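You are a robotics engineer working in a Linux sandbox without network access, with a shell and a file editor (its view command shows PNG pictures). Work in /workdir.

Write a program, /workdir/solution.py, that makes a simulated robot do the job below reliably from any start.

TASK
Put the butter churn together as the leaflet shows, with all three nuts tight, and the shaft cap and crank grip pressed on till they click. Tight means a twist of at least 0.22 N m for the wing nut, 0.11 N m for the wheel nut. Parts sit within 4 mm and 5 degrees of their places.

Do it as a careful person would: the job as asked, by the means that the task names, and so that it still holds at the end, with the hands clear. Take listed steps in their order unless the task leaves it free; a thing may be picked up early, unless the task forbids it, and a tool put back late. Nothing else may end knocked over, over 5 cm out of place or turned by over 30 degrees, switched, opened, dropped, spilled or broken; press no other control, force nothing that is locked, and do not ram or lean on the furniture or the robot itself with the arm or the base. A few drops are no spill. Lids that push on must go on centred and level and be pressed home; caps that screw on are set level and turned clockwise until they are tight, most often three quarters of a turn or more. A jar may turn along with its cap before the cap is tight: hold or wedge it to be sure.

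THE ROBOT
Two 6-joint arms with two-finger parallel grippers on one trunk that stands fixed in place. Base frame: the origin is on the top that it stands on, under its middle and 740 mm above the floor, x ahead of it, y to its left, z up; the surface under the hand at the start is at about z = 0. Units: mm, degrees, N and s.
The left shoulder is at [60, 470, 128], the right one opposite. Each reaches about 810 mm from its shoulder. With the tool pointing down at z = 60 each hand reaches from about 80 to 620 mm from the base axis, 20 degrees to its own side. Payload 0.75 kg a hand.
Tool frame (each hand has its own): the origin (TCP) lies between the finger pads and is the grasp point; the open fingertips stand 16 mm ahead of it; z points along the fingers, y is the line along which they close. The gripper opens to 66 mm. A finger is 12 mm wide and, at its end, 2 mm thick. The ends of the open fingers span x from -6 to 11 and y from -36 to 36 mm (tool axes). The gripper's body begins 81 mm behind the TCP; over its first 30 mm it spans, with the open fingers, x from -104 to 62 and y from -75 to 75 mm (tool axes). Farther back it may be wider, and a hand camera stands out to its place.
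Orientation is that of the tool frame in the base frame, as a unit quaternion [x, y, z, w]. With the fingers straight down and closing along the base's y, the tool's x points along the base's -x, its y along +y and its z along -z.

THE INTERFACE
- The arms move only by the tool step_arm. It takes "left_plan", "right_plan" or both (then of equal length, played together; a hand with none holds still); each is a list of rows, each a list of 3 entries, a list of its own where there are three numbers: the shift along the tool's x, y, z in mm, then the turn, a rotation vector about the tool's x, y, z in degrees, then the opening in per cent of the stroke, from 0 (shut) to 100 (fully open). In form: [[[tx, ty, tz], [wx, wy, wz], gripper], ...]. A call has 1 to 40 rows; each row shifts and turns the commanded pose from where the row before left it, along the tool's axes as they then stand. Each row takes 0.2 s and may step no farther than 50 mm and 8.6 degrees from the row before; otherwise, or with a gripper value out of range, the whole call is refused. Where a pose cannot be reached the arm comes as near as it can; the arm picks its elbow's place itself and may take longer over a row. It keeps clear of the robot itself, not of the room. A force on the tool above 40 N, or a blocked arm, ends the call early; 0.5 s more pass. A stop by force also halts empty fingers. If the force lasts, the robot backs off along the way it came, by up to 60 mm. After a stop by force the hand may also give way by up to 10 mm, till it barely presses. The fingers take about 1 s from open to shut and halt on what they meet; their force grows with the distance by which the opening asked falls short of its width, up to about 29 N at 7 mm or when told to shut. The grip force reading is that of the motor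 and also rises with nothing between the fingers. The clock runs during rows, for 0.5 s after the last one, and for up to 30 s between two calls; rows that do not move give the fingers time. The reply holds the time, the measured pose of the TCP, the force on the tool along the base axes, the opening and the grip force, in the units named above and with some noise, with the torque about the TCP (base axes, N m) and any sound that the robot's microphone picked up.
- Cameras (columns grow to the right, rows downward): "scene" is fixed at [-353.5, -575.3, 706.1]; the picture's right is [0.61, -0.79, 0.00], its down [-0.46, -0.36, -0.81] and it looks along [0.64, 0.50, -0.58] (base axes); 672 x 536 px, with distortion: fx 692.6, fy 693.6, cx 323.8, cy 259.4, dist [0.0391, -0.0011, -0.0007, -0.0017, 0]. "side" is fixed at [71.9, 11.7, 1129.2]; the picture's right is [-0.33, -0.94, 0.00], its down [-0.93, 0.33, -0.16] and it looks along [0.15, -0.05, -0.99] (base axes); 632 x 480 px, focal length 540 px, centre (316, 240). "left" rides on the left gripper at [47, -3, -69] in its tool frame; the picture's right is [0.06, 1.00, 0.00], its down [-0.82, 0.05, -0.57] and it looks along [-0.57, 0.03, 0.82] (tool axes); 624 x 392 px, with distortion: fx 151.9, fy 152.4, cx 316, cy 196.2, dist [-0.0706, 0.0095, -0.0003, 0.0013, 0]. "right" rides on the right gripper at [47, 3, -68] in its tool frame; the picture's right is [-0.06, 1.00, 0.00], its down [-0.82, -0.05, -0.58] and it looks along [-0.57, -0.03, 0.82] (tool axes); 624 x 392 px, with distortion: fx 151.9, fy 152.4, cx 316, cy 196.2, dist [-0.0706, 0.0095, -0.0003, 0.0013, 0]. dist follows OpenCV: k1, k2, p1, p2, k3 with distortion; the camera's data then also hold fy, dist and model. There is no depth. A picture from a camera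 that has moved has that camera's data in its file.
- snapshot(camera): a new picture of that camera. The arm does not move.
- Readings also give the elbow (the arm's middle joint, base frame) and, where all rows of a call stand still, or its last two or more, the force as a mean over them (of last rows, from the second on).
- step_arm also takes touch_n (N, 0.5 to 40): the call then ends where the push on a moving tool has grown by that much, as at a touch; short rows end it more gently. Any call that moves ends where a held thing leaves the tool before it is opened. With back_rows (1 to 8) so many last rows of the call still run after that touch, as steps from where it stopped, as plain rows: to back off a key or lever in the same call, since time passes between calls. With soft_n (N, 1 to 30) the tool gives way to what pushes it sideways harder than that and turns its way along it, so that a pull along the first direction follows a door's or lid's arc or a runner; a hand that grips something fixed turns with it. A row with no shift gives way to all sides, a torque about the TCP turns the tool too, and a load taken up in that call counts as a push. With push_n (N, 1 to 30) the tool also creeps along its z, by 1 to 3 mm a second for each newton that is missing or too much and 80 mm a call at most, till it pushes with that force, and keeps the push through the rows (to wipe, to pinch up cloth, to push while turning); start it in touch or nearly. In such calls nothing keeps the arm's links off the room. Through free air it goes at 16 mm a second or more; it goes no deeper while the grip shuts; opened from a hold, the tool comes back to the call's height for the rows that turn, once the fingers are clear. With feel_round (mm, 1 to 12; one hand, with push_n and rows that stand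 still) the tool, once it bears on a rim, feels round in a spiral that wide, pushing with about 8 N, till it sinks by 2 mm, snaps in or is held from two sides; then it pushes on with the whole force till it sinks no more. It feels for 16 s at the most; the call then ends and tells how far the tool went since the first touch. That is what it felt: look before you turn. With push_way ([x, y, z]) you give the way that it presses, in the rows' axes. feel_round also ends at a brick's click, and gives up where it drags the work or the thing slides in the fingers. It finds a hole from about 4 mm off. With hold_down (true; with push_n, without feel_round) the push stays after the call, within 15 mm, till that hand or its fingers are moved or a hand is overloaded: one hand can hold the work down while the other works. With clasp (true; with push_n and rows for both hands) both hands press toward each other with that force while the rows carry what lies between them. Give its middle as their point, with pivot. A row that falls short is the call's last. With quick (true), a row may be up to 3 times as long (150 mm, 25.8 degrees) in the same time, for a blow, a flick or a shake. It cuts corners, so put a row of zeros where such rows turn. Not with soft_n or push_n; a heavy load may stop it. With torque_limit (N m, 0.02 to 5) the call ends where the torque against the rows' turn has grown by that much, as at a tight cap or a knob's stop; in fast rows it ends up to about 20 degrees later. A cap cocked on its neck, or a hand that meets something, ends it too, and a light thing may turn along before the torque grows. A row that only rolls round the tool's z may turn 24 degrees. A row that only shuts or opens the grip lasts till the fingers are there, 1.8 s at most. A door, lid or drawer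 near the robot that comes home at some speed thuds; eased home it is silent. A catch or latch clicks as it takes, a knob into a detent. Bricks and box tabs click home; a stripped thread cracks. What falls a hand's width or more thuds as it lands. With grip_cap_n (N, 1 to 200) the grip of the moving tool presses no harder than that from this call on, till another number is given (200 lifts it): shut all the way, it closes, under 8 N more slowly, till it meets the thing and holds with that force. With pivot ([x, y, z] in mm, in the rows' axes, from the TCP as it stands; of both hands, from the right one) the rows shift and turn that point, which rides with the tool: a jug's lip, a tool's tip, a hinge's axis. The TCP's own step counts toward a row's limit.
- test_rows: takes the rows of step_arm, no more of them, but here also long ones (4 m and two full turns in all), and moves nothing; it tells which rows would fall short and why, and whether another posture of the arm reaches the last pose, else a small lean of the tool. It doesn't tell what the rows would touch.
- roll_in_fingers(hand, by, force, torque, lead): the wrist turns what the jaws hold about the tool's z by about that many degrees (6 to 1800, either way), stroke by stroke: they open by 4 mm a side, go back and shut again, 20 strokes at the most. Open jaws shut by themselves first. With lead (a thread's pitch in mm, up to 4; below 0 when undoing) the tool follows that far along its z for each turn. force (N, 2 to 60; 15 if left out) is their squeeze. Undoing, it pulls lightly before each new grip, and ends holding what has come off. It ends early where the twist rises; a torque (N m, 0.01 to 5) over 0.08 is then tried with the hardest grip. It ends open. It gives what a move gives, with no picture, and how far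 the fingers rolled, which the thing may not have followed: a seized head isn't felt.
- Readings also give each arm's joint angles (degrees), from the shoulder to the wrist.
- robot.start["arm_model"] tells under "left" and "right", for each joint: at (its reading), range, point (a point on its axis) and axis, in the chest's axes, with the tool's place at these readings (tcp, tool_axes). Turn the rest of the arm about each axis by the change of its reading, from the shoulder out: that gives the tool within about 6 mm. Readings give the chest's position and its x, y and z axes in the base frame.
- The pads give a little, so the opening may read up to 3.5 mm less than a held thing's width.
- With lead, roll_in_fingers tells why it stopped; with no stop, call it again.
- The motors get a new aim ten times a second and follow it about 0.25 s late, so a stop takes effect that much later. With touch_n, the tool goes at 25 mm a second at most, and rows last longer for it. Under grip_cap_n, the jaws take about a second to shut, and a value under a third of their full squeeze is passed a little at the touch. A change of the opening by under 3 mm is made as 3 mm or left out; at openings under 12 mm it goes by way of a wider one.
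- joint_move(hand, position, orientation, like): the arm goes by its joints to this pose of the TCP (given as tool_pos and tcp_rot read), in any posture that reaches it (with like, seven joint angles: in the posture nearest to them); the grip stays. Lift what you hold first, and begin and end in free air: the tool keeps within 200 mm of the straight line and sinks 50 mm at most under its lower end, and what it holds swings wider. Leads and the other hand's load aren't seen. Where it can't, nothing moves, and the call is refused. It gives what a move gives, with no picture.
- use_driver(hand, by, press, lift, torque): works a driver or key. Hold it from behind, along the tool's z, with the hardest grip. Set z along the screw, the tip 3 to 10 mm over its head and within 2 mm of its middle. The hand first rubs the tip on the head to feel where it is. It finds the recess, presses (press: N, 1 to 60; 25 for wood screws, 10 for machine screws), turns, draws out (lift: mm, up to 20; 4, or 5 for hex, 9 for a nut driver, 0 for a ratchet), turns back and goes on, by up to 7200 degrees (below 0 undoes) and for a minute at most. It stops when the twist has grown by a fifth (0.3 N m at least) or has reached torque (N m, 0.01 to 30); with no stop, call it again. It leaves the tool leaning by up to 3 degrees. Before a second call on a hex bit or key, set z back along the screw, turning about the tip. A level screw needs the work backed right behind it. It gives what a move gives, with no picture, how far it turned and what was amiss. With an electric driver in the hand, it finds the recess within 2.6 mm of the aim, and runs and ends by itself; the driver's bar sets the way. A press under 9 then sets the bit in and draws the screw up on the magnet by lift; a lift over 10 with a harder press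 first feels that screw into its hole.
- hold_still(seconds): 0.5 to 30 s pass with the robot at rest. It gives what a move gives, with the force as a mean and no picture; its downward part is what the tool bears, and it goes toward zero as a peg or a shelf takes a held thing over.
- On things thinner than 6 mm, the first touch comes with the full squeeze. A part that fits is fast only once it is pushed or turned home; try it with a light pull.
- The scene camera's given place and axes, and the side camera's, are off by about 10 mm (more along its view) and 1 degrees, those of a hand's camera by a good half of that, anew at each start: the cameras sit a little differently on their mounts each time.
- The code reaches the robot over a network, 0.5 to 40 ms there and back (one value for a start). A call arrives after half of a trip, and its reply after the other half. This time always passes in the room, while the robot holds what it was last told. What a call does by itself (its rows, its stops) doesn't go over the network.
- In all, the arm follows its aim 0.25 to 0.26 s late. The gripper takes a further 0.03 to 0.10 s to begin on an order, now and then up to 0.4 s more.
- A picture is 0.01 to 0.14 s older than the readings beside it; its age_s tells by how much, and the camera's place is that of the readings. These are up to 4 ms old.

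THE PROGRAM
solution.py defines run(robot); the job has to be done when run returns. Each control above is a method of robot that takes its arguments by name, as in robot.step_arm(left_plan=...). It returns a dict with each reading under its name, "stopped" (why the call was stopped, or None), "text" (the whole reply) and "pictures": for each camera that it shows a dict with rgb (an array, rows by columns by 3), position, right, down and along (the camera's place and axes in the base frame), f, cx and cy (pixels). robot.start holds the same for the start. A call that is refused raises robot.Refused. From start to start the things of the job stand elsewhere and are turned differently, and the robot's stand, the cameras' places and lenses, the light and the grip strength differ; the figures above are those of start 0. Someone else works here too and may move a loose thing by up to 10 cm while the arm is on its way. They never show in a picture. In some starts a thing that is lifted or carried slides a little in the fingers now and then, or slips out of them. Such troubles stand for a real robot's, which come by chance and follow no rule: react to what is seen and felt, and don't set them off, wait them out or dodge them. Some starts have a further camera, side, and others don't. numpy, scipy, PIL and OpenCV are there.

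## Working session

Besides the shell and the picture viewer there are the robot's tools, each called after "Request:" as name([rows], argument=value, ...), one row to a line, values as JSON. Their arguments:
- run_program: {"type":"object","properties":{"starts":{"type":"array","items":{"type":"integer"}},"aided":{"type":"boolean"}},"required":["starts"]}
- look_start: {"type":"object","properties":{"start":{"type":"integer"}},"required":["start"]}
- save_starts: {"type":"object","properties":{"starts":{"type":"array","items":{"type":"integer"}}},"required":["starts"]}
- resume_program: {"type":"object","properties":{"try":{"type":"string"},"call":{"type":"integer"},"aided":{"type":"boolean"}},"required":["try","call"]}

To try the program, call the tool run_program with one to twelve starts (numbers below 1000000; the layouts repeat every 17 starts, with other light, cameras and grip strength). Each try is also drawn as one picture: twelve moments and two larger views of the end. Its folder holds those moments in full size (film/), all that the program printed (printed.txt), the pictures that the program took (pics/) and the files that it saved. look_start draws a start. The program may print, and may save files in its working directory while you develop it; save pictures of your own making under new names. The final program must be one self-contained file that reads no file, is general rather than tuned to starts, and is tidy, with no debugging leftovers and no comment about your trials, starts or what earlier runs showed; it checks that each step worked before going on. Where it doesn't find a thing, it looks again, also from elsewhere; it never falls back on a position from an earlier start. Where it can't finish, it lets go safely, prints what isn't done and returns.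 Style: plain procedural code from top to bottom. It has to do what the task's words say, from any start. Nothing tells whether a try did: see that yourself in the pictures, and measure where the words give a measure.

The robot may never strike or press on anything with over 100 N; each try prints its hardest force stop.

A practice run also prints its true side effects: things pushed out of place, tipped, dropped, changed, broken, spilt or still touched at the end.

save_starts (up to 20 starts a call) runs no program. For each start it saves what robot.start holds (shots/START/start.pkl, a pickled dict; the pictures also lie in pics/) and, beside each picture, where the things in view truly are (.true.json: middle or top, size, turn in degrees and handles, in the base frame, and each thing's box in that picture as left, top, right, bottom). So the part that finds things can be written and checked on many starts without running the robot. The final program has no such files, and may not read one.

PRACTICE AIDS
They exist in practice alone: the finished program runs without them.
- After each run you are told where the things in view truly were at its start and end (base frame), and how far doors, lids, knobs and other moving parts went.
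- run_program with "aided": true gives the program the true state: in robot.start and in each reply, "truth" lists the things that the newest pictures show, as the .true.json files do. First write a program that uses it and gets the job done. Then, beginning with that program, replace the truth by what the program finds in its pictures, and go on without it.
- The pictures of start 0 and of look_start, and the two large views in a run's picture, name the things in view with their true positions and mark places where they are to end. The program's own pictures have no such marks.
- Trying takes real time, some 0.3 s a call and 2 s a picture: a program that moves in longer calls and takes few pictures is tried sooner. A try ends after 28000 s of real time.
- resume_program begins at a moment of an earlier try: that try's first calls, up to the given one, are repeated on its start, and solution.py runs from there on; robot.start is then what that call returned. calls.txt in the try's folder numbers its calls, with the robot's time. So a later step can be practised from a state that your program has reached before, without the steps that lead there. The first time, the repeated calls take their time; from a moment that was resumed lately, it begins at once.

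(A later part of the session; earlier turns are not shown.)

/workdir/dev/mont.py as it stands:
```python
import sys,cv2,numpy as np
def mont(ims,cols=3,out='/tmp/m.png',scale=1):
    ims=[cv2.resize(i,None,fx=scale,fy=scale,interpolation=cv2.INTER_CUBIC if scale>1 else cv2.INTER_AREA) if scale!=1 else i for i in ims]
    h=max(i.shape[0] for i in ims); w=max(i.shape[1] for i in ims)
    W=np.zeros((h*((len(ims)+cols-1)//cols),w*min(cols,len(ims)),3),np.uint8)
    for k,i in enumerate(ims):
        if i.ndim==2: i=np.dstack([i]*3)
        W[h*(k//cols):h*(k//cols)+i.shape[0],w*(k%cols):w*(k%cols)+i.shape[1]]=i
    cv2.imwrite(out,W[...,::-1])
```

```bash
cd /workdir; cat src/g_handle.py
```

```text
# ---------------------------------------------------------------- taking parts and setting them down

# How each upright part is taken: radius and height of the point between the pads, the lowest level for the
# fingertips, the width there, and the bearings of the closing line.
ALL_ROUND = range(0, 180, 15)
GRIPS = {
    "jar": (50.5, 97, 82, 3, range(0, 360, 15)),
    "shaft": (0, 113, 100, 7, ALL_ROUND),
    "paddle": (0, 23, 15, 30.5, (45, 135)),
    "seal": (49.2, 12, 3, 11.6, range(0, 360, 15)),
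    "lid": (0, 21, 16, 24, ALL_ROUND),
    "wing nut": (0, 9, 5, 15.6, [90]),
    "cork": (0, 19, 13, 26, ALL_ROUND),
    "pinion": (0, 6, 2.5, 26.5, range(18, 180, 36)),
    "cap": (0, 8, 3, 16, ALL_ROUND),
    "spacer": (0, 7, 2.5, 19, ALL_ROUND),
    "wheel": (0, 15, 11.5, 22, ALL_ROUND),
    "wheel nut": (0, 16, 9, 22.6, np.arange(22.5, 180, 45)),
    "grip": (0, 39, 28, 20.6, ALL_ROUND),
}
# For a part on its side or on its head: the height along its axis at which it is taken, and the width there.
LYING_GRIPS = {"wing nut": (15.5, 36), "grip": (38, 20.6), "cork": (17, 25.8), "cap": (8.5, 16), "spacer": (8, 18.8),
               "pinion": (7.5, 26.5), "wheel nut": (15, 23)}
GRIP_NECK = 14, 15
# How a part lies on its side: its axes and the height of its origin.
LYING = {"wing nut": (rot_x(90), 7.8), "grip": (rot_y(86), 7.5), "cork": (rot_y(90), 12.9), "cap": (rot_y(90), 8),
         "spacer": (rot_y(90), 9.4), "pinion": (rot_y(90), 12.8), "wheel nut": (rot_y(90), 11.5)}
# How far the hand can lean over when it stands a part up, and from what tilt the part then rights itself.
LEANS = {"wing nut": (46, 25), "grip": (58, 3)}
PITCHES, LYING_PITCHES, ROLLS = (0, 15, -15, 30, -30), (0, 20, -20, 30, -30, 39, -39), (0, 7, -7)
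SNUG_PITCHES = LYING_PITCHES + (50, -50)
# The parts of the churn on whose level tops a dropped part may come to rest, and the heights of these.
LEDGES = {"base": 10, "lid": 139}


# The least support by which a part counts as seen; glass, teeth and thin steel show their edges less clearly.
FAINT = {"jar": 0.18, "shaft": 0.2, "wheel": 0.18, "pinion": 0.24, "wing nut": 0.28, "wheel nut": 0.28, "grip": 0.4}


def is_seen(part, support):
    return support > FAINT.get(part.name, 0.3)


def named(name, slot=0):
    return [part for part in world.parts if part.name == name][slot]


def upright(part):
    return part.axes[2, 2] > 0.9


def on_head(axes):
    return axes[2, 2] < -0.9


def overturned(axes):
    """Whether a part is on its head or, as a wing nut can be, propped on its wings."""
    return axes[2, 2] < -0.3


def middle(part):
    return part.p + part.axes[:, 2] * (part.shape.height - 10) / 2


def ground(p):
    """The height of what a loose thing at this place rests on: the lid, the base's plate or the table."""
    base = named("base")
    if p[2] > LEDGES["lid"] and named("lid").fitted:
        return LEDGES["lid"]
    return LEDGES["base"] * (base.fitted and (abs((p - base.p) @ base.axes)[:2] < (95, 65)).all())


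def spots_of_lying(part, snug):
    """Where a part on its side or head can be pinched: the point, the closing line's bearing, the width, and the risk."""
    height, width = GRIP_NECK if snug and part.name == "grip" else LYING_GRIPS[part.name]
    point, across = part.p + height * part.axes[:, 2], bearing(part.axes[:, 2]) + 90
    if on_head(part.axes):
        return [(point, closing, width, 0) for closing in range(0, 180, 20)]
    spots, round_middle = [(point, across, width, 0)], moved(part.shape.balls, part.p - middle(part), part.axes)
    for turn in range(30, 180, 30) if snug else ():
        width = 2 * (abs(round_middle[:, :3] @ polar(1, across + turn)) + round_middle[:, 3]).max()
        spots.append((middle(part), across + turn, min(width, 56), 25 if turn == 90 else 50))
    return spots


def grasps(part, pitches, rolls, snug):
    """The ways to take a part: pose of the tool, the point between the pads and the part's width there.

    Snug ones need less room, and only serve to move a part as it lies."""
    if upright(part):
        radius, height, floor, width, bearings = GRIPS[part.name]
        own = bearing(part.axes[:, 0])
        spots, floor = [(part.p + part.axes @ polar(radius, b, height), own + b, width, 0) for b in bearings], floor + part.p[2]
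    else:
        spots, floor = spots_of_lying(part, snug), ground(middle(part))
    top = part.p[2] + (part.shape.balls @ np.r_[part.axes[2], 1]).max()
    wings = part.axes[:, 0] * (part.name == "wing nut")
    pad = 1.0 if part.name == "wheel nut" and upright(part) else PAD  # it is turned about the wrist's own axis
    for spot, closing, width, risk in spots:
        opening = width + (9 if width > 31 or snug else 16)
        for yaw in (closing + 90, closing - 90):
            slope = np.clip(0.6 * np.arcsin(wings[2]) / DEG, -20, 20) * np.cos((bearing(wings) - yaw - 90) * DEG)
            for pitch in pitches:
                point = spot + polar(19 * abs(wings[2]) * np.tan(pitch * DEG), yaw)  # over the lower wing's tip
                for roll in rolls if abs(wings[2]) < 0.15 else (0,):
                    axes = rot_z(yaw) @ rot_x(slope + roll) @ facing(0, pitch)
                    tip = floor + 5 * abs(axes[2, 0]) + (opening / 2 + 2) * abs(axes[2, 1])
                    beyond = max((point[2] - tip) / -axes[2, 2], -3 if wings.any() else 2.5)
                    beyond = beyond if upright(part) or snug else min(beyond, 1.4 * norm(spot - part.p) - 7)
                    p = point + axes @ [-pad, 0, beyond - 16]
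                    yield Record(p=p, axes=axes, point=point, width=width, opening=opening, pitch=pitch, roll=roll, snug=snug,
                                 rise=max(top - tip, 0) + 16, in_hand=(part.p - p) @ axes, in_hand_axes=axes.T @ part.axes,
                                 cost=risk + 0.6 * abs(pitch) + 2 * abs(roll), ground=ground(middle(part)))


def strain_of_pose(arm, p, axes, rise, opening, balls, margin):
    """How awkward it is to come down to a pose from above; None if it cannot be done."""
    if not (within_reach(arm, p, axes, 598) and within_reach(arm, p + rise * UP, axes, 598)):
        return None
    q = joints_for(arm, p, axes)
    gap = clearance(arm, q, balls, opening)
    if gap > margin:
        gap = min(gap, clearance(arm, joints_for(arm, p + rise * UP, axes), balls, opening))
    if gap < margin:
        return None
    stretch = norm(p - WRIST * axes[:, 2] - arm.shoulder)
    return 0.05 * abs(q[5]) + 0.1 * abs(q[3]) + 0.5 * max(stretch - 575, 0) + 1.5 * max(14 - gap, 0)


def pegs(part):
    """The balls of a part's axle or pin, which the hand must keep off."""
    balls = part.shape.balls
    return balls[(part.name in ("lid", "wheel")) & (balls[:, 2] > 15) & (norm(balls[:, :2]) > 20)]


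def ranked_grasps(arm, part, pitches, rolls=(0,), snug=False):
    balls, ranked = np.vstack([things(but=part), moved(pegs(part), part.p, part.axes)]), []
    margin = 3 if part.p[2] < 9 and not snug else 0
    for grasp in grasps(part, pitches, rolls, snug):
        cost = strain_of_pose(arm, grasp.p, grasp.axes, grasp.rise + 10, grasp.opening, balls, margin)
        if cost is not None:
            grasp.cost += cost + world.dice.uniform(0, 4 * world.setbacks)
            ranked.append(grasp)
    return sorted(ranked, key=lambda grasp: grasp.cost)


def holding_pose(hold, p, axes):
    """The tool's pose that puts a held part at this pose."""
    tool = axes @ hold.in_hand_axes.T
    return p - tool @ hold.in_hand, tool


def neighbours(part, within=130):
    return [other for other in world.parts if other is not getattr(part, "stands_for", part) and other.found
            and norm((other.p - part.p)[:2]) < within]


def refit(part, views, spread=3.0):
    """Fits a resting part to some views; gives the support.

    A lying wing nut may have rolled onto a wing, and a part that fell on the churn may lean on something."""
    yaw = 2 * spread if part.shape.period or not upright(part) else 0
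    lean = 8 * (part.name in LYING and ground(middle(part)) > 0)
    roll = max(lean, 8 * (part.name == "wing nut" and not upright(part)))
    part.p, part.axes, support = fit(views, part.shape, part.p, part.axes, [spread, spread, lean / 8, roll, lean, yaw],
                                     neighbours(part), middle(part), rot_z(bearing(part.axes[:, 2])))
    if lean and part.axes[2, 2] > np.cos(5 * DEG):
        part.axes = rot_z(bearing(part.axes[:, 0]))
    return support


def carry_along(arm):
    """Updates the held part's pose from the tool's."""
    part = arm.held
    part.p, part.axes = arm.p + arm.axes @ part.in_hand, arm.axes @ part.in_hand_axes


def come_down_on(arm, part, grasp):
    """Brings the open fingers round a part, by sight."""
    p, axes = holding_pose(grasp, part.p, part.axes)
    travel(arm, p + (grasp.rise + 10) * UP, axes)
    views = [look(arm)]
    support = refit(part, views)
    note('hover', part.name, arm.name, grasp.pitch, '%.2f' % support)
    if not is_seen(part, support):
        raise Trouble("the %s is not where it was" % part.name)
    p, axes = holding_pose(grasp, part.p, part.axes)
    settle(arm, p + grasp.rise * UP, axes, 0.9, back=10, tries=3)
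    depth = p[2] - 0.8 * (not upright(part))
    if not sink(arm, depth, 10) and arm.force[2] < 4.5:  # it is only the joints' friction that holds the hand up
        arm.level = arm.p[2]
        sink(arm, depth)
    ease_off(arm, 2)
    support = refit(part, views + [look(arm)], 1.5)
    p, axes = holding_pose(grasp, part.p, part.axes)
    note('at grasp', (arm.p - p) @ axes, '%.2f' % support)
    if not is_seen(part, support) or arm.p[2] > p[2] + 4:
        relax(arm)
        move_to(arm, arm.p + (grasp.rise + 10) * UP)
        raise Trouble("the fingers do not get round the %s" % part.name)
    if abs((p - arm.p) @ axes[:, 0]) > 2:
        edge_up(arm, at_height(p, arm.p[2]), axes)


def take(arm, part, grasp):
    """Takes a part with the grasp, as it lies now, and lifts it a little."""
    make_way(arm)
    set_fingers(arm, grasp.opening)
    part.fumbles += 1
    come_down_on(arm, part, grasp)
    set_fingers(arm, 0)
    note('shut', arm.opening, grasp.width)
    least = 6 if grasp.snug and not upright(part) else max(grasp.width - 4.5, 1.2)  # it may turn in a snug grasp
    if not least < arm.opening < grasp.width + 4:
        set_fingers(arm, grasp.opening)
        move_to(arm, arm.p + (grasp.rise + 10) * UP)
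        part.dropped = True
        raise Trouble("the fingers have not got hold of the %s" % part.name)
    arm.held, part.grasp, part.width = part, grasp, min(grasp.width, arm.opening + 2)
    part.in_holder, part.sounded, part.fumbles = False, 0, 0
    part.in_hand, part.in_hand_axes = (part.p - arm.p) @ arm.axes, arm.axes.T @ part.axes
    part.in_hand[1], part.pinch = grasp.in_hand[1], (grasp.point - grasp.p) @ grasp.axes
    view = look(arm)
    fitted = fit_in_hand(view, part, [0.7, 1, 0.3, 0.7, 0.3, 3])
    part.support = fitted[2]
    keep_hold(arm, view, fitted)
    move_to(arm, arm.p + 30 * UP, step=8)
    measure_hold(arm, look(arm))


def fit_in_hand(view, part, spread, slid=0):
    """Fits a held part to a view, with the spread given along the axes of the tool less its pitch; the part may have slid."""
    turns = part.shape.period > 0 or part.name in ("jar", "seal") or not upright(part)
    axes = view.axes @ part.in_hand_axes
    return fit([view], part.shape, view.p + view.axes @ part.in_hand - slid * axes[:, 2], axes,
               np.r_[spread[:5], spread[5] * turns], (), view.p + view.axes @ part.pinch, view.axes @ rot_y(part.grasp.pitch))


def keep_hold(arm, view, fitted):
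    """Takes a fit as the way the held part sits in the fingers, and remembers where the view shows its edges."""
    part = arm.held
    note('hold', part.name, (fitted[0] - view.p) @ view.axes - part.in_hand, rot_vector(view.axes.T @ fitted[1] @ part.in_hand_axes.T), fitted[2])
    part.p, part.axes, _ = fitted
    part.in_hand, part.in_hand_axes = (part.p - view.p) @ view.axes, view.axes.T @ part.axes
    part.edges = clear_edges(view, part)
    carry_along(arm)


def measure_hold(arm, view):
    """Finds anew how the held part sits in the fingers if its edges have moved in the picture.

    The worse it fits compared with when it was taken, the wider it is looked for."""
    part = arm.held
    carry_along(arm)
    share = share_in_place(view, *part.edges)
    note('in place', part.name, '%.2f' % share, len(part.edges[0]), seen(part.name))
    if share > 0.5:
        if part.name == "lid":  # most of its edges stay in place when it turns
            keep_hold(arm, view, fit_in_hand(view, part, [0.8, 0.2, 0.1, 0.1, 0.1, 12]))
        return
    best = fit_in_hand(view, part, [1.5, 1.5, 1, 1, 1 if part.name == "shaft" else 2, 12 if part.name == "lid" else 3])
    slide = 2 + 0.05 * part.shape.height
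    searches = [(below, (3, 1.5, slide, *tilts, 6), 0) for below, *tilts in ((0.85, 3, 22), (0.65, 15, 10), (0.5, 3, 100))]
    if part.name == "shaft":
        searches = [(0.85 + slid / 200, (2, 1, 5, 1.5, 15, 15), slid) for slid in (0, 12, 24, 36)]
    near = best
    for below, spread, slid in searches:
        if (near if slid else best)[2] < below * part.support:
            wide = fit_in_hand(view, part, spread, slid)
            note('  near, far', evidence(view, part.shape, *best), evidence(view, part.shape, *wide), best[2], wide[2], part.support)
            gain = 1.4 if norm(wide[0] - best[0]) < 3.5 and wide[1][:, 2] @ best[1][:, 2] > np.cos(6 * DEG) else 1.15
            if wide[2] > gain * best[2] and evidence(view, part.shape, *wide) > gain * evidence(view, part.shape, *best) + 10:
                best = wide
    keep_hold(arm, view, best)


def has_slid(part):
    """Tells whether a held part has tilted in the fingers; its grasp is then taken to be as it is now."""
    slid = part.in_hand_axes[:, 2] @ part.grasp.in_hand_axes[:, 2] < np.cos(5 * DEG)
    if slid:
        part.grasp = Record(**{**vars(part.grasp), "in_hand": part.in_hand, "in_hand_axes": part.in_hand_axes})
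    return slid


def relax(arm):
    """Takes the strain out of the arm where it stands."""
    drive(arm, [arm.q - sag(arm.q)], 4)


def let_go(arm):
    part = arm.held
    carry_along(arm)
    relax(arm)
    set_fingers(arm, part.grasp.opening)
    arm.held = None
    move_to(arm, arm.p + (part.grasp.rise + 10) * UP, step=10)


def footprint(part):
    return moved(part.shape.balls, part.p, part.axes) * [1, 1, 0, 1]


def free_spots(part, keep_off):
    """Spots of the table with room for a part, the roomy and near ones first."""
    spots = MAP[::8, ::8].reshape(-1, 3).astype(float)
    reach = np.min([norm((spots - arm.shoulder)[:, :2]) for arm in world.arms], 0)
    spots = spots[(reach > 240) & (reach < 545)]
    spots = spots[[cv2.pointPolygonTest(world.table, spot[:2], False) > 0 for spot in spots]]
    balls = np.vstack([footprint(other) for other in world.parts if other.found and other is not part] + list(keep_off)
                      + [TRUNK[TRUNK[:, 2] < 120] + [0, 0, 0, 25], world.leaflet_balls + [0, 0, 0, 25]])
    spare = np.array([(norm(balls[:, :2] - spot[:2]) - balls[:, 3]).min() for spot in spots])
    spare -= part.shape.radius if upright(part) else part.shape.height - 10
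    order = np.argsort(0.15 * norm(spots - part.p) - np.minimum(spare, 55))
    return spots[order][spare[order] > 14]


def tilt_left(part, grasp):
    """How far from upright a part still is when the hand leans over as far as it can; 90 if it would not stand then.

    For an overturned part: how far from lying on its side."""
    most, steady = LEANS.get(part.name, (46, 15))
    most -= 7 * (grasp.in_hand_axes[0, 2] > 0.3)  # the hand's long side is then the low one
    tilt = np.arccos(np.clip(-grasp.in_hand_axes[2, 2], -1, 1)) / DEG - 90 * overturned(grasp.axes @ grasp.in_hand_axes)
    return max(tilt - most, 0) if tilt - most < steady and not grasp.snug else 90


def set_down_poses(part, grasp, spot):
    """Poses of a held part on the table at a spot: upright or on its side if it can be, or else as it lay."""
    tilt, way, axes = tilt_left(part, grasp), np.cross(UP, grasp.in_hand_axes[2]), grasp.axes @ grasp.in_hand_axes
    way, z = way / max(norm(way), 1e-9), (grasp.p + grasp.axes @ grasp.in_hand)[2] - grasp.ground
    if tilt < 90 and overturned(axes):
        z, axes = LYING[part.name][1] + 20 * np.sin(tilt * DEG), rot(way * (90 + tilt))
    elif tilt < 90:
        z, axes = 7.6 * np.sin(tilt * DEG), rot(way * tilt)
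    return [(spot + z * UP, rot_z(yaw) @ axes) for yaw in range(0, 360, 20)]


def handy_poses(arm, part, grasp, spot, balls):
    """The four handiest poses in which an arm can set a part down at a spot."""
    poses = [(strain_of_pose(arm, *holding_pose(grasp, p, axes), grasp.rise + 14, grasp.opening, balls, 4), n, p, axes)
             for n, (p, axes) in enumerate(set_down_poses(part, grasp, spot))]
    return [pose[2:] for pose in sorted(pose for pose in poses if pose[0] is not None)[:4]]


def at_rest(part, p, axes):
    """The part as it will rest once it is let go at this pose."""
    if axes[2, 2] > 0.9:
        p, axes = at_height(p, 0), rot_z(bearing(axes[:, 0]))
    elif not on_head(axes) and part.name != "wing nut":
        lying, z = LYING[part.name]
        p, axes = at_height(p, z), rot_z(bearing(axes[:, 2]) - bearing(lying[:, 2])) @ lying
    return Record(**{**vars(part), "p": p, "axes": axes, "stands_for": part})


def plan_shifting(part, spots, suits=lambda rest: True, snug=False):
    """An arm and a grasp with which a part can be brought to one of the spots so that it suits there, and its pose."""
    pitches = SNUG_PITCHES if snug else PITCHES if upright(part) else LYING_PITCHES
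    choices = [(tilt_left(part, grasp) // 8, grasp.cost, arm.name, n, arm, grasp) for arm in world.arms
               for n, grasp in enumerate(ranked_grasps(arm, part, pitches, ROLLS, snug))]
    balls, tried = things(but=part), {}
    for *_, arm, grasp in sorted(choices):
        kind = arm.name, grasp.pitch, grasp.roll, round(grasp.in_hand_axes[0, 2])
        tried[kind] = tried.get(kind, 0) + 1
        if tried[kind] > 2:
            continue
        for spot in [spot for spot in spots if norm((spot - arm.shoulder)[:2]) < 585 + 3 * abs(grasp.pitch)][:25]:
            for p, axes in handy_poses(arm, part, grasp, spot, balls):
                if suits(at_rest(part, p, axes)):
                    return arm, grasp, p, axes
    return None


def set_down(arm, p, axes):
    """Sets the held part down on the table at a pose, and looks where it has come to rest."""
    part = arm.held
    tool = holding_pose(part.grasp, p, axes)[1]
    travel(arm, p - tool @ part.in_hand + 30 * UP, tool)
    measure_hold(arm, look(arm))
    if has_slid(part):
        raise Trouble("the %s has slid in the fingers" % part.name)
    tool_p = p - tool @ part.in_hand
    settle(arm, tool_p + 14 * UP, tool, 2, back=10, tries=1)
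    sink(arm, tool_p[2] - 1.5, 8)
    note('set down', arm.p - tool_p, arm.force)
    let_go(arm)
    rest = at_rest(part, p, axes)
    part.p, part.axes = at_height(part.p, rest.p[2]), rest.axes
    support = refit(part, [look(arm)], 4)
    part.dropped |= not (is_seen(part, support) and upright(part))
    note('rests', part.p, '%.2f' % support, seen(part.name))


def shift_part(part, arm, grasp, p, axes):
    """Takes a part and sets it down elsewhere on the table."""
    note('shift', part.name, arm.name, grasp.pitch, grasp.roll, part.p, '->', p, axes[:, 2])
    take(arm, part, grasp)
    set_down(arm, p, axes)


def put_back(arm):
    """Sets the held part down on a free spot near by."""
    part, base = arm.held, named("base")
    carry_along(arm)
    if norm((part.p - base.p)[:2]) < 90:
        follow(arm, raised(arm, arm.q, arm.p[2] + max(190 - part.p[2], 15)) or [arm.q], 8)
    measure_hold(arm, look(arm))
    has_slid(part)
    balls = things()
    for spot in free_spots(part, [np.array([np.r_[base.p, 110]])]):
        for p, axes in handy_poses(arm, part, part.grasp, spot, balls):
            if route(arm, arm.q, joints_for(arm, *holding_pose(part.grasp, p + 30 * UP, axes)), 7):
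                note('put back', part.name, p)
                return set_down(arm, p, axes)
    raise Trouble("there is no room to set the %s down" % part.name)


def clear_away(part, keep_off):
    """Sets a part down out of the way, within the working arm's reach if it can be."""
    examine(part)
    spots = free_spots(part, keep_off)
    plan = (plan_shifting(part, [spot for spot in spots if norm((spot - world.worker.shoulder)[:2]) < 550], stands_or_can)
            or plan_shifting(part, spots, stands_or_can) or plan_shifting(part, spots) or plan_shifting(part, spots, snug=True))
    if plan:
        shift_part(part, *plan)
    return bool(plan)


def can_be_taken(part):
    """Whether a hand can take a part so that it can then stand upright."""
    pitches = (0, 15, -15) if upright(part) else LYING_PITCHES
    return any(tilt_left(part, grasp) < 90 for arm in world.arms for grasp in ranked_grasps(arm, part, pitches, ROLLS))


def stands_or_can(part):
    return upright(part) or can_be_taken(part)


def make_room(part):
    """Clears away a loose part that keeps the hands from this one; tells whether there was one."""
    loose = sorted((other for other in neighbours(part) if other.name in GRIPS and not other.fitted and not other.in_holder),
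                   key=lambda other: norm(other.p - part.p))
    for group in [[other] for other in loose] + [loose]:
        everything, world.parts = world.parts, [other for other in world.parts if not any(other is one for one in group)]
        freed = can_be_taken(part)
        world.parts = everything
        if freed and any(clear_away(other, [np.array([np.r_[part.p, 90], np.r_[named("base").p, 140]])]) for other in group):
            return True
    return False
```

```bash
cd /workdir; grep -H " leaflet " runs/058_start*/notes.txt | awk 'NR%2==0'; cat dev/off.py; python3 dev/t110.py 0 & python3 dev/t110.py 1; wait
```

```text
runs/058_start165/notes.txt:88|38 leaflet 350 123 -3 562.33 39.5
runs/058_start166/notes.txt:86|37 leaflet 365 196 2 457.54 26.99
runs/058_start167/notes.txt:88|38 leaflet 314 98 -2 562.71 24.79
runs/058_start168/notes.txt:88|38 leaflet 252 103 -1 520.97 65.69
runs/058_start169/notes.txt:88|38 leaflet 308 114 -2 512.5 -39.54
runs/058_start170/notes.txt:88|38 leaflet 358 136 0 561.15 19.13
runs/058_start171/notes.txt:88|38 leaflet 390 149 0 499.04 113.99
runs/058_start173/notes.txt:88|38 leaflet 283 99 -11 540.86 62.35
runs/058_start174/notes.txt:88|38 leaflet 256 82 -2 522.7 79.48
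runs/058_start175/notes.txt:88|38 leaflet 341 184 -2 471.81 36.09
runs/058_start176/notes.txt:88|38 leaflet 311 137 -1 511.14 77.47
runs/058_start177/notes.txt:88|38 leaflet 319 118 -1 548.97 -22.77
"offline loader: exec the src files into this namespace"
import glob,pickle,sys,time,json
sys.path.insert(0,'/workdir/dev')
from mont import mont
for _f in sorted(glob.glob('/workdir/src/[a-y]_*.py')): exec(compile(open(_f).read(),_f,'exec'))
np.set_printoptions(precision=2,suppress=True,linewidth=200)
def start(s): return pickle.load(open(f'/workdir/shots/{s}/start.pkl','rb'))
def boot(s): set_up(Record(start=start(s)))
def armof(h): return world.arms[HANDS.index(h)]
def load(path):
    d=pickle.load(open(f'/workdir/runs/{path}/log.pkl','rb')); set_up(Record(start=d['start']))
    for e in d['log']:
        if 'view' in e:
            v=Record(**e['view']); v.arm=armof(v.arm); v.arm.errors=e['errors']; place_camera(v); e['v']=v
    return d
def virt(v,c,half=30,n=300,up=UP):
    "virtual pinhole view looking at c; +-half mm at c"
    d=np.array(c,float)-v.eye; d/=norm(d)
    if abs(d@up)>0.97: up=-v.frame[:,1]*-1
    r=np.cross(d,up); r/=norm(r); dn=np.cross(d,r)
    g=np.linspace(-half,half,n); P=c+g[None,:,None]*r+g[:,None,None]*dn
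    uv=project(v,P).astype('f4'); im=cv2.remap(v.rgb,uv,None,cv2.INTER_CUBIC)
    def to(X):
        X=np.array(X,float)-v.eye; t=norm(np.array(c)-v.eye)/(X@d)
        return np.stack([(X@r*t+half)/(2*half)*(n-1),(X@dn*t+half)/(2*half)*(n-1)],-1)
    return im,to
def gam(im,g=0.75): return (255*(im/255.)**g).astype('u1')
def overlay(v,items,c,half,n=300,g=0.75):
    im,to=virt(v,c,half,n); im=gam(im,g).copy()
    for shape,p,axes in items:
        P,W=seen_edges(v,shape,p,axes)
        for u in to(P@axes.T+p):
            if 0<=u[0]<n-1 and 0<=u[1]<n-1: im[int(u[1]+.5),int(u[0]+.5)]=(0,255,255); im[int(u[1]+.5)-1,int(u[0]+.5)]=(0,0,255)
    return im
NAMES={'churn base':'base','churn jar':'jar','churn shaft':'shaft','churn paddle':'paddle','seal ring':'seal','churn lid':'lid','small pinion':'pinion','spacer bush':'spacer','crank wheel':'wheel','cork stopper':'cork','wing nut':'wing nut','shaft cap':'cap','wheel nut':'wheel nut','crank grip':'grip'}

import cv2 as _cv
def loadrun(prefix):
    f=sorted(glob.glob(f'/workdir/runs/{prefix}*/log.pkl'))[0]; d=pickle.load(open(f,'rb')); d['dir']=f[:-8]
    world.arms=[Record(**a) for a in d['arms']]; world.shapes=make_shapes()
    d['pics']=sorted(glob.glob(d['dir']+'/pics/*.png'),key=lambda n:int(n.split('/')[-1].split('_')[0]))[-d['snaps']:]
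    d['fits']=[e for e in d['log'] if e['tag']=='fit']
    return d
def unpack(d,v):
    v=Record(**v); v.arm=armof(v.arm); place_camera(v,v.errors); f=d['pics'][v.snap-1]; assert v.arm.name in f,f
    v.rgb=_cv.imread(f)[...,::-1].copy(); return v
def showfit(d,k,half=None,n=330,maxv=4,at=None):
    e=d['fits'][k]; s=world.shapes[e['name']]; p,A,sc=e['out']; c=p+A@np.array(at if at is not None else [0,0,(s.height-10)/2],float)
    if at is None and len(s.edges): c=p+A@((s.edges[:,:3].max(0)+s.edges[:,:3].min(0))/2)
    out=[]
    for v in e['views'][:maxv]:
        im=overlay(unpack(d,v),[(s,p,A)],c,half or 1.3*max(s.radius,np.ptp(s.edges[:,2])/2),n); _cv.putText(im,'%d %s %.2f'%(k,e['name'],sc),(3,12),0,.45,(255,255,0)); out.append(im)
    return out
def runviews(prefix,tags=None):
    d=loadrun(prefix); out=[]
    for e in d['log']:
        if 'view' in e and (tags is None or e['tag'] in tags):
            v=unpack(d,e['view']); v.tag=e['tag']; out.append(v)
    return d,out

QUIET=[False]
def note(*a):
    if not QUIET[0]: print('  ',*a)
def seen(n): return ''
def cp(prefix,tag):
    "load a checkpoint into world"
    f=glob.glob(f'/workdir/runs/{prefix}*/cp_{tag}.pkl')[0]; n,d=pickle.load(open(f,'rb')); vars(world).update(d); world.shapes=make_shapes()
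    for p in world.parts: p.shape=world.shapes[p.name]
    vars(world).setdefault('dice',np.random.default_rng(0)); vars(world).setdefault('setbacks',0)
    for p in world.parts: vars(p).setdefault('dropped',False)
_cp=cp
def cp(*a):
    r=_cp(*a)
    for p in world.parts: vars(p).setdefault('missed',0); vars(p).setdefault('fumbles',0)
    return r
058_start175 pinion (83,47) up 10 -> True [340.86  18.67  10.15] [ 0.1  -0.05  0.99] rel [-84.79 -50.34  18.11] 15.4s
       [((338, 11, 24), '0.64 0.24', 3), ((342, 17, 27), '0.62 0.35', 3), ((341, 19, 10), '0.57 0.41', 3), ((342, 18, 26), '0.57 0.39', 3), ((692, 234, 13), '0.28 0.29', 1)]
058_start177 wing nut (-88,33) up 34 -> True [331.28  34.13  10.65] [0. 0. 1.] rel [-87.7   32.62  16.3 ] 25.2s
       [((331, 34, 11), '0.54 0.39', 6), ((333, 30, 21), '0.39 0.23', 6), ((335, 27, 19), '0.32 0.24', 6), ((298, 115, 139), '0.21 0.09', 6), ((305, 131, 146), '0.09 0.06', 6)]
058_start166 wing nut (-58,3) t16 lid 10 -> True [685.74 257.1   12.68] [ 0.83 -0.03 -0.55] rel [ 302.03 -349.34    9.54] 16.7s
       [((465, 314, 0), '0.70 0.06', 2), ((466, 314, 13), '0.70 0.04', 1), ((473, 312, 8), '0.58 0.11', 2), ((285, 141, 141), '0.55 0.26', 6), ((697, 252, 0), '0.52 0.16', 2)]
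058_start174 wing nut (-90,-21) t157 10 -> False [247.54 142.44 200.  ] [0. 0. 1.] rel [ 71.51  -0.86 205.65] 13.5s
       [((222, 158, 10), '0.35 0.19', 2), ((215, 158, 22), '0.26 0.20', 2), ((215, 155, 18), '0.19 0.25', 2), ((268, 1, 139), '0.12 0.28', 1), ((262, -1, 147), '0.11 0.00', 0)]
058_start169 wing nut (-71,-27) 10 -> True [222.46 139.86  10.71] [0. 0. 1.] rel [70.11 27.68 16.36] 13.5s
       [((222, 140, 11), '0.50 0.52', 4)]
058_start169 wing nut (87,-33) 10 -> True [266.68 -11.33  10.88] [0. 0. 1.] rel [-87.46  31.54  16.53] 17.2s
       [((267, -11, 11), '0.69 0.43', 5), ((262, -8, 24), '0.47 0.23', 5), ((262, -6, 16), '0.38 0.20', 5), ((287, 88, 140), '0.12 0.09', 3), ((237, 69, 139), '0.09 0.14', 5)]
058_start165 wing nut table 346,-201 10 -> False [361.87  61.47 200.  ] [-0.25 -0.97 -0.  ] rel [-76.17   4.02 200.  ] 18.0s
       [((345, -182, 0), '0.29 0.00', 0), ((345, -187, 13), '0.22 0.00', 0), ((341, -186, 8), '0.18 0.00', 0), ((299, 108, 138), '0.09 0.08', 4), ((322, 115, 139), '0.08 0.00', 0)]
058_start165 wing nut (54,8) t9 lid 10 -> True [293.77 169.84 140.21] [ 0.03 -0.15  0.99] rel [ 54.28   6.59 145.8 ] 9.8s
       [((294, 170, 140), '0.68 0.47', 5)]
058_start173 cap table 310,175 10 -> True [571.32 154.26   8.  ] [ 0.03 -1.    0.  ] rel [-173.28 -239.18    8.  ] 13.5s
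       [((572, -323, 0), '0.57 0.15', 1), ((573, -323, 14), '0.57 0.11', 1), ((563, -323, 8), '0.57 0.37', 1), ((570, 147, 0), '0.55 0.25', 3), ((570, 146, 14), '0.55 0.23', 3)]
058_start167 grip on wheel (-17,-69) 10 -> True [344.14  99.54 139.83] [-0.12  0.22  0.97] rel [-20.22 -48.02 163.07] 17.3s
       [((344, 100, 140), '0.45 0.46', 3), ((346, 117, 10), '0.40 0.41', 3), ((333, 53, 10), '0.27 0.02', 4), ((339, 96, 140), '0.24 0.13', 5), ((363, 91, 17), '0.23 0.37', 2)]
058_start168 no views
058_start175 wing nut (18,-50) lid 10 -> True [225.16  45.3  139.31] [0. 0. 1.] rel [-18.58  50.47 144.96] 8.3s
       [((225, 45, 139), '0.43 0.57', 5)]
```

```bash
cd /workdir; cat dev/ed.py; cat src/a_core.py | sed -n 1,222p; cat dev/slips.sh
```

```text
def sub(f,a,b):
    f='/workdir/src/'+f+'.py'; s=open(f).read(); assert s.count(a)==1,(f,s.count(a),a); open(f,'w').write(s.replace(a,b))
def setdef(f,name,text):
    "replace a top-level def"
    import re
    f='/workdir/src/'+f+'.py'; s=open(f).read()
    m=re.search(r'^def %s\(.*?(?=^\S|\Z)'%name,s,re.S|re.M) ; assert m,(f,name)
    m2=re.compile(r'^def %s\(.*?\n(?=\n\n\S|\n*\Z)'%name,re.S|re.M).search(s); assert m2
    open(f,'w').write(s[:m2.start()]+(text.strip('\n')+'\n' if text else '')+(s[m2.end():] if text else s[m2.end():].lstrip('\n')))
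"""Assembles the butter churn in the order of its leaflet, with the two hand cameras as the only eyes."""
import re
from functools import cache
from itertools import islice, product
from types import SimpleNamespace as Record

import cv2
import numpy as np
from scipy import ndimage
from scipy.optimize import least_squares, linear_sum_assignment
from scipy.spatial.transform import Rotation

HANDS = ("left", "right")
UP = np.array([0.0, 0.0, 1.0])
DEG = np.pi / 180
world = Record()


class Trouble(Exception):
    """A step did not go as it should."""


class Missing(Trouble):
    """A part was looked for all over the table, in vain."""


# ---------------------------------------------------------------- geometry

def rot(vector):
    """Rotation matrix of a rotation vector in degrees."""
    return cv2.Rodrigues(np.array(vector, float) * DEG)[0]


def rot_x(a):
    c, s = np.cos(a * DEG), np.sin(a * DEG)
    return np.array([[1, 0, 0], [0, c, -s], [0, s, c]])


def rot_y(a):
    c, s = np.cos(a * DEG), np.sin(a * DEG)
    return np.array([[c, 0, s], [0, 1, 0], [-s, 0, c]])


def rot_z(a):
    c, s = np.cos(a * DEG), np.sin(a * DEG)
    return np.array([[c, -s, 0], [s, c, 0], [0, 0, 1]])


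def rot_vector(matrix):
    return Rotation.from_matrix(matrix).as_rotvec() / DEG


def norm(v):
    return np.linalg.norm(v, axis=-1)


def bearing(v):
    return np.arctan2(v[1], v[0]) / DEG


def wrap(angle, period=360):
    return (angle + period / 2) % period - period / 2


def polar(radius, angle, z=0.0):
    return np.array([radius * np.cos(angle * DEG), radius * np.sin(angle * DEG), z])


def at_height(p, z):
    return np.array([p[0], p[1], z], float)


def facing(yaw, pitch=0.0):
    """Tool axes with the fingers down, the camera looking toward yaw, and the fingers swung that way by pitch."""
    return rot_z(yaw) @ rot_y(180 - pitch)


# ---------------------------------------------------------------- the arms

UPPER_ARM = np.array([59.55, 0.0, 300.0])
FOREARM, WRIST = 300.0, 199.8
PAD = 3.5  # the middle of the finger pads lies this far along the tool's x
FLANGE = rot_y(90)
JOINT_LOW = np.array([-168, -70, -74, -120, 14, -165])
JOINT_HIGH = np.array([168, 66, 80, 120, 121, 165])


def forward(q):
    """TCP, tool axes and elbow, from the shoulder, at six joint angles."""
    upper = rot_z(q[0]) @ rot_y(q[1])
    fore = upper @ rot_y(q[2])
    tool = fore @ rot_x(q[3]) @ rot_y(q[4]) @ rot_x(q[5]) @ FLANGE
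    elbow = upper @ UPPER_ARM
    return elbow + FOREARM * fore[:, 0] + WRIST * tool[:, 2], tool, elbow


def inverse(p, axes):
    """Joint angles for a TCP given from the shoulder; the elbow is straight where it is out of reach."""
    w = p - WRIST * axes[:, 2]
    d, a, bend = norm(w), norm(UPPER_ARM), np.arctan2(UPPER_ARM[0], UPPER_ARM[2]) / DEG
    at_shoulder = np.arccos(np.clip((a * a + d * d - FOREARM ** 2) / (2 * a * d), -1, 1)) / DEG
    at_elbow = np.arccos(np.clip((a * a + FOREARM ** 2 - d * d) / (2 * a * FOREARM), -1, 1)) / DEG
    q = [bearing(w), np.arctan2(norm(w[:2]), w[2]) / DEG - at_shoulder - bend, 90 - at_elbow + bend]
    m = (rot_z(q[0]) @ rot_y(q[1] + q[2])).T @ axes @ FLANGE.T
    wrist = [np.arctan2(m[1, 0], -m[2, 0]), np.arccos(np.clip(m[0, 0], -1, 1)), np.arctan2(m[0, 1], m[0, 2])]
    return np.r_[q, np.array(wrist) / DEG]


def true_pose(arm, q, errors=None):
    """Where the tool really is. errors: joint zeros, shift and tilt of the shoulder, turn and shift of the camera."""
    e = arm.errors if errors is None else errors
    p, axes, _ = forward(q + e[:6])
    tilt = rot([e[9], e[10], 0])
    return arm.shoulder + e[6:9] + tilt @ p, tilt @ axes


def joints_for(arm, p, axes):
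    """The joint readings at which the tool really has this pose."""
    e = arm.errors
    tilt = rot([e[9], e[10], 0])
    return inverse(tilt.T @ (p - arm.shoulder - e[6:9]), tilt.T @ axes) - e[:6]


def take_readings(reply):
    world.reply = reply
    world.clicks += bool(re.search(r"heard:.*(snap|click)", reply["text"]))
    for arm in world.arms:
        arm.read = np.array(reply[arm.name + "_tool_pos"]) - arm.shoulder
        arm.q = inverse(arm.read, Rotation.from_quat(reply[arm.name + "_tcp_rot"]).as_matrix())
        arm.p, arm.axes = true_pose(arm, arm.q)
        arm.opening = reply[arm.name + "_opening"]
        arm.force = np.array(reply[arm.name + "_contact_force"])


def set_up(robot):
    world.robot, world.arms, world.clicks = robot, [], 0
    world.dice, world.setbacks = np.random.default_rng(0), 0
    start = robot.start
    for name in HANDS:
        shoulder = np.array(start["chest position"]) + start["arm_model"][name]["point"][1]
        world.arms.append(Record(name=name, shoulder=shoulder, errors=np.zeros(17), grip=66.0, held=None,
                                 rows=np.inf, settled=(np.zeros(6), np.zeros(6))))
    take_readings(start)
    for arm in world.arms:
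        arm.aim = arm.q.copy()
        camera, axes = start["pictures"][arm.name], forward(arm.q)[1]
        arm.mount_axes = axes.T @ picture_axes(camera)
        arm.mount = axes.T @ (np.array(camera["position"]) - arm.shoulder - arm.read)


# ---------------------------------------------------------------- cameras

def picture_axes(camera):
    u, _, v = np.linalg.svd(np.array([camera["right"], camera["down"], camera["along"]], float).T)
    return u @ v


def place_camera(view, errors=None):
    """Camera position and axes of a view under its arm's calibration."""
    arm = view.arm
    e = arm.errors if errors is None else errors
    view.p, view.axes = true_pose(arm, view.q, e)
    view.eye = view.p + view.axes @ (arm.mount + e[14:17])
    view.frame = view.axes @ rot(e[11:14]) @ arm.mount_axes


def make_view(arm, camera):
    axes = picture_axes(camera) @ arm.mount_axes.T
    q = inverse(np.array(camera["position"]) - axes @ arm.mount - arm.shoulder, axes)
    matrix = np.array([[camera["f"], 0, camera["cx"]], [0, camera.get("fy", camera["f"]), camera["cy"]], [0, 0, 1]])
    view = Record(arm=arm, q=q, rgb=camera["rgb"], matrix=matrix, dist=np.array(camera.get("dist", [0] * 5), float),
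                  opening=arm.opening)
    place_camera(view)
    return view


def look(arm):
    return make_view(arm, world.robot.snapshot(camera=arm.name)["pictures"][arm.name])


def project(view, points):
    """Pixels of points; those beside or behind the camera come out far off the picture."""
    c = (points - view.eye) @ view.frame
    depth = np.maximum(c[..., 2], 0.28 * norm(c[..., :2]) + 1e-6)
    x, y = c[..., 0] / depth, c[..., 1] / depth
    k1, k2, p1, p2, k3 = view.dist
    r = x * x + y * y
    u = view.matrix[0, 0] * (x * k + 2 * p1 * x * y + p2 * (r + 2 * x * x)) + view.matrix[0, 2]
    v = view.matrix[1, 1] * (y * k + p1 * (r + 2 * y * y) + 2 * p2 * x * y) + view.matrix[1, 2]
    return np.stack([u, v], -1)


def camera_rays(view, pixels):
    flat = cv2.undistortPointsIter(np.array(pixels, float).reshape(-1, 1, 2), view.matrix, view.dist, None, None,
                                   (cv2.TERM_CRITERIA_COUNT, 40, 0)).reshape(-1, 2)
    return np.c_[flat, np.ones(len(flat))]


def on_level(view, rays, z=0.0):
    """Where rays of the camera meet the level z."""
    d = rays @ view.frame.T
    return view.eye + d * ((z - view.eye[2]) / d[:, 2:])


def sample(image, pixels, outside=0):
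    """An image's values at an array of pixels."""
    flat = pixels.reshape(-1, 2).astype(np.float32)
    grid = np.zeros((-(-len(flat) // 512) * 512, 2), np.float32)
    grid[:len(flat)] = flat
    values = cv2.remap(image, grid.reshape(-1, 512, 2), None, cv2.INTER_LINEAR, borderValue=(outside,) * 4)
    return values.reshape(len(grid), -1)[:len(flat)].reshape(pixels.shape[:-1] + image.shape[2:])


def blur(image, sigma):
    return cv2.GaussianBlur(image, (0, 0), sigma)


def masked_blur(image, mask, sigma):
    return blur(image * mask, sigma) / (blur(mask, sigma) + 1e-4)


#!/bin/bash
for d in /workdir/runs/$1*; do echo "$(basename $d): $(grep -h 'TROUBLE' $d/notes.txt | sed 's/^[0-9|]* TROUBLE the //; s/ of the fingers//; s/fingers have not got hold of the/no-hold/' | cut -c1-40 | uniq -c | awk '{n=$1; $1=""; printf "%s%s;", $0, (n>1?" x" n:"")}' | cut -c1-${W:-400}) => $(tail -1 $d/printed.txt | cut -c1-60)"; done
```

```bash
cd /workdir; cat src/m_steps.py src/z_main.py
```

```text
# ---------------------------------------------------------------- the steps of the leaflet

ORDER = ("jar", "shaft", "paddle", "paddle", "seal", "lid", "wing nut", "wing nut", "cork", "pinion", "cap", "spacer",
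         "wheel", "wheel nut", "grip")
URGES = {"cap": 2, "grip": 4, "wheel": 3, "wing nut": 9, "wheel nut": 9}
PUSHES = {"cork": 22, "cap": 30, "grip": 30}


def follow_shaft(views):
    """Brings the shaft's lean and turn up to date. The lid holds it upright; a paddle shows its turn best."""
    shaft, lid, paddle = named("shaft"), named("lid"), named("paddle")
    if lid.fitted:
        shaft.p, yaw = at_height(lid.p, shaft.p[2]), bearing(shaft.axes[:, 0])
        _, axes, support = fit(views, world.shapes["shaft's top"], shaft.p, rot_z(yaw), [0.6, 0.6, 0, 0, 0, 40])
        turn = wrap(bearing(axes[:, 0]) - yaw, 90) * (support > 0.25)
        shaft.axes = rot_z(yaw + (turn if abs(turn) > 14 else 0.4 * turn))
    else:
        shaft.p, shaft.axes, support = fit(views, shaft.shape, shaft.p, shaft.axes,
                                           [0.7, 0.7, 0, 0.7, 0.7, 2 if paddle.fitted else 30], neighbours(shaft))
    note('shaft', shaft.p - named("base").p, shaft.axes[:, 2], bearing(shaft.axes[:, 0]), '%.2f' % support, seen('shaft'))


def move_churn(host, p, axes):
    """Takes all that is on the churn along to a new pose of its base or lid."""
    turn, pivot = axes @ host.axes.T, host.p
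    for part in world.parts:
        if part.fitted or part.p[2] > 15 and norm((part.p - pivot)[:2]) < 100:
            part.p, part.axes = p + turn @ (part.p - pivot), turn @ part.axes


def find_churn(host):
    """Looks for the churn from high above, in many places and turns round those that it had."""
    if not named("jar").fitted:
        return place_base()
    views = look_round(world.worker, at_height(host.p, 130), 220, (72, 60), (-50, 50))
    starts = [host.p + polar(22 * ring, a) for ring in range(4) for a in np.linspace(0, 360, 6 * ring + 1)[:max(6 * ring, 1)]]
    p, axes, support = max((fit(views, host.shape, start, rot_z(turn) @ host.axes, [8, 8, 0, 0, 0, 8])
                            for start in starts for turn in range(-44, 45, 22)), key=lambda fitted: fitted[2])
    note('find churn', p - host.p, rot_vector(axes @ host.axes.T)[2], support)
    if support > 0.25:
        move_churn(host, p, axes)


def look_at_churn(part):
    """Looks at the churn round a part's place and brings the poses of all fitted parts up to date; gives the views."""
    base, shaft, lid, pinion, wheel, grip = (named(name) for name in ("base", "shaft", "lid", "pinion", "wheel", "grip"))
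    arm = world.worker
    make_way(arm)
    if part.name == "jar":
        views = look_round(arm, base.p + 60 * UP, 200, (52, 65), (-45, 45))
    else:
        target = at_height((base.p + seat_of(part).p) / 2, 160 if lid.fitted else 130)
        views = look_round(arm, target, 105 if lid.fitted else 120, (32, 45), (-70, 0, 70))
    host = lid if lid.fitted else base
    support, p, axes = 0, host.p, host.axes
    for spread in (3, 10):
        if support < 0.4:
            fitted = fit(views, host.shape, host.p, host.axes, [spread, spread, 0, 0, 0, 2 * spread], neighbours(host))
            p, axes, support = fitted if fitted[2] > support else (p, axes, support)
    note('churn', host.name, len(views), p - host.p, rot_vector(axes @ host.axes.T)[2], '%.2f' % support)
    if support < (0.22 if norm(p - host.p) < 2 else 0.3):
        find_churn(host)
        raise Trouble("the churn is not where it was")
    move_churn(host, p, axes)
    if shaft.fitted and norm((pinion.p - base.p)[:2]) > 30:
        follow_shaft(views)
    if pinion.fitted and not wheel.fitted:
        _, pinion.axes, support = fit(views, pinion.shape, pinion.p, pinion.axes, [0.7, 0.7, 0, 0, 0, 14], neighbours(pinion))
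        note('pinion', bearing(pinion.axes[:, 0]), '%.2f' % support, seen('pinion'))
    if wheel.fitted and not (grip.found and grip.p[2] > 155):
        follow_wheel(views + look_round(arm, wheel.p + 20 * UP, 100, (68, 78), (0,)))
    return views


def is_seated(part):
    """Looks at a part that was let go on the churn; tells whether it sits in its place, and keeps its pose if not."""
    let_go_at = part.p[2]
    views = look_at_churn(part)
    seat = seat_of(part)
    shape = world.shapes["wheel nut from afar"] if part.name == "wheel nut" else part.shape
    yaw, above = bearing(part.axes[:, 0]), max(let_go_at - seat.p[2], 6)
    turn = {"lid": 2, "wheel": 6, "paddle": 14, "pinion": 14, "shaft": 30, "wing nut": 45}.get(part.name, 0)
    others = neighbours(Record(p=seat.p, stands_for=part))
    aside = 3.5 if part.name == "grip" else 1.5
    home = fit(views, shape, seat.p, rot_z(yaw), [aside, aside, 0.7, 1, 1, turn], others)
    high = fit(views, shape, seat.p + (above / 2 + 2) * UP, rot_z(yaw),
               [aside + 0.5, aside + 0.5, above / 3, 4, 4, turn], others)
    part.p, part.axes, support = high if high[2] > home[2] + 0.04 else home
    if part.name == "grip" and is_seen(part, support):  # pressing turns the wheel
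        named("wheel").axes = rot_z(bearing(part.p - named("wheel").p))
        seat = seat_of(part)
    off, tilt = part.p - seat.p, np.arccos(min(part.axes[2, 2], 1)) / DEG
    note('seated?', part.name, 'home', home[0] - seat.p, '%.2f' % home[2], 'high', high[0] - seat.p, '%.2f' % high[2], 'tilt %.1f' % tilt, seen(part.name))
    part.found = is_seen(part, support - 0.14 * (part.name == "jar"))  # the base's ring looks like the jar's foot
    if not part.found:
        part.p, part.dropped = at_height(seat.p, let_go_at), True
        return False
    seated = norm(off[:2]) < 3.5 and off[2] < 2.2 and tilt < 4
    if seated:
        part.p = at_height(part.p, seat.p[2])
    if seated and part.name != "shaft":
        part.axes = rot_z(bearing(part.axes[:, 0]))
    if seated and part.name == "paddle":
        shaft = named("shaft")
        shaft.axes = rot_z(wrap(bearing(part.axes[:, 0]) - bearing(shaft.axes[:, 0]), 90)) @ shaft.axes
    return seated


def tighten(nut, arm=None):
    arm, world.churn_seen = arm or reach_for_nut(nut), False
    tight = screw(arm, nut, 360 * (nut.p[2] - nut.floor + 3) / THREADS[nut.name][0])
    leave_nut(arm, nut)
    lid, p = named("lid"), nut.p
    move_churn(lid, lid.p + at_height(p - seat_of(nut).p, 0), lid.axes)
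    nut.p = p
    if not tight:
        raise Trouble("the %s does not become tight" % nut.name)


def tighten_first_nut():
    if not world.churn_seen:
        look_at_churn(named("wing nut"))
    tighten(named("wing nut"))


def screw_on(arm, nut, seat):
    """Screws a nut down that is on its thread. The first wing nut stops short, so that it does not lever the lid up."""
    nut.p, nut.axes, nut.floor = at_height(nut.p, min(nut.p[2], seat.p[2] + 7)), rot_z(bearing(nut.axes[:, 0])), seat.p[2]
    arm = arm or reach_for_nut(nut)
    arm.held = None
    if nut.name == "wing nut" and nut.slot == 0:
        screw(arm, nut, 360 * max(nut.p[2] - nut.floor - 0.4, 0.5) / THREADS[nut.name][0])
        leave_nut(arm, nut)
    else:
        tighten(nut, arm)


def is_started(part, seat):
    """Whether a part is on its stud, axle or shaft, or in its hole, already."""
    return part.found and upright(part) and norm((part.p - seat.p)[:2]) < 4 and seat.p[2] - 3 < part.p[2] < seat.mouth[2] + 1


def fit_part(part):
    """One try at a step of the leaflet. A part that is half way on is urged on a few times, and then taken off again."""
    arm = next((arm for arm in world.arms if arm.held is part), None)
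    if not part.found and norm((part.p - named("base").p)[:2]) < 130 and part.p[2] > 15:
        is_seated(part)
    elif not (world.churn_seen or arm):
        look_at_churn(part)
    seat, world.churn_seen = seat_of(part), False
    if arm or not is_started(part, seat):
        arm, part.urged, part.clicks = arm or fetch(part, seat), 0, world.clicks
        if part.name in NUTS:
            catch_thread(arm, part, seat)
        else:
            put_on(arm, part, seat)
            let_go(arm)
    elif part.urged < URGES.get(part.name, 1) or part.name in ("cap", "grip") and world.clicks > part.clicks:
        part.urged += 1
    else:
        fetch(part, seat)
        raise Trouble("the %s has to be put on anew" % part.name)
    if part.name in NUTS:
        screw_on(arm, part, seat)
    elif part.name in PUSHES and world.clicks == part.clicks:
        part.p, part.axes = at_height(part.p, max(part.p[2], seat.p[2])), np.eye(3)
        press(part, PUSHES[part.name])
    elif part.name == "wheel" and not arm:
        rock_wheel(part)
    if not is_seated(part):
        raise Trouble("the %s does not sit in its place" % part.name)
    if part.name in ("cap", "grip") and world.clicks == part.clicks:
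        raise Trouble("the %s has not clicked" % part.name)
    part.fitted = world.churn_seen = True


def empty_hands():
    """Sets down what a hand still holds, but for the shaft, which cannot stand; lifts fingers that have shut on nothing."""
    for arm in world.arms:
        if arm.held and arm.held.name != "shaft":
            put_back(arm)
        elif arm.grip == 0 and not arm.held:
            follow(arm, raised(arm, arm.q, arm.p[2] + 40), 10)
            arm.grip = 20


def keep_trying(action, *arguments):
    """Does a step, and starts it again from where things are when something goes amiss."""
    lost = 0
    for world.setbacks in range(12):
        try:
            empty_hands()
            return action(*arguments)
        except (Trouble, world.robot.Refused) as trouble:
            note('TROUBLE', trouble)
            lost += isinstance(trouble, Missing)
            if world.setbacks == 11 or lost == 2:
                raise
            print("Trying again:", trouble)


def make_parts():
    world.shapes, world.worker, world.churn_seen, world.leaflet_balls = make_shapes(), None, False, np.zeros((0, 4))
    world.parts = [Record(name=name, slot=slot, shape=world.shapes[name], p=np.zeros(3), axes=np.eye(3), found=False,
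                          fitted=False, dropped=False, in_holder=name == "shaft", looked_at=[], missed=0, fumbles=0, urged=0,
                          clicks=0)
                   for name in list(COLOURS) + ["shaft"] for slot in range(max(ORDER.count(name), 1))]


def prepare():
    place_base()
    clear_round_churn()
    named("base").fitted = True


def steps():
    """The job as a list of what is to be done: its name, the function and its arguments."""
    todo = [("finding the parts", survey), ("placing the base", prepare)]
    for n, name in enumerate(ORDER):
        part = named(name, ORDER[:n].count(name))
        todo.append(("the " + name, fit_part, part))
        if name == "wing nut" and part.slot == 1:
            todo.append(("tightening the first wing nut", tighten_first_nut))
    return todo


def clear_hands():
    """Sets down whatever is still held, the shaft in its holder, and takes both hands away."""
    for arm in world.arms:
        try:
            if arm.held is named("shaft"):
                set_down(arm, named("holder").p + 20 * UP, rot_z(bearing(arm.held.axes[:, 0])))
            empty_hands()
            park(arm)
        except (Trouble, world.robot.Refused) as trouble:
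            print("The %s hand is not parked: %s" % (arm.name, trouble))


def run(robot):
    set_up(robot)
    make_parts()
    todo = steps()
    try:
        while todo:
            keep_trying(*todo[0][1:])
            del todo[0]
        print("The churn is put together.")
    except Exception as trouble:
        print("Giving up:", trouble)
        print("Not done:", ", ".join(name for name, *_ in todo))
    clear_hands()
```

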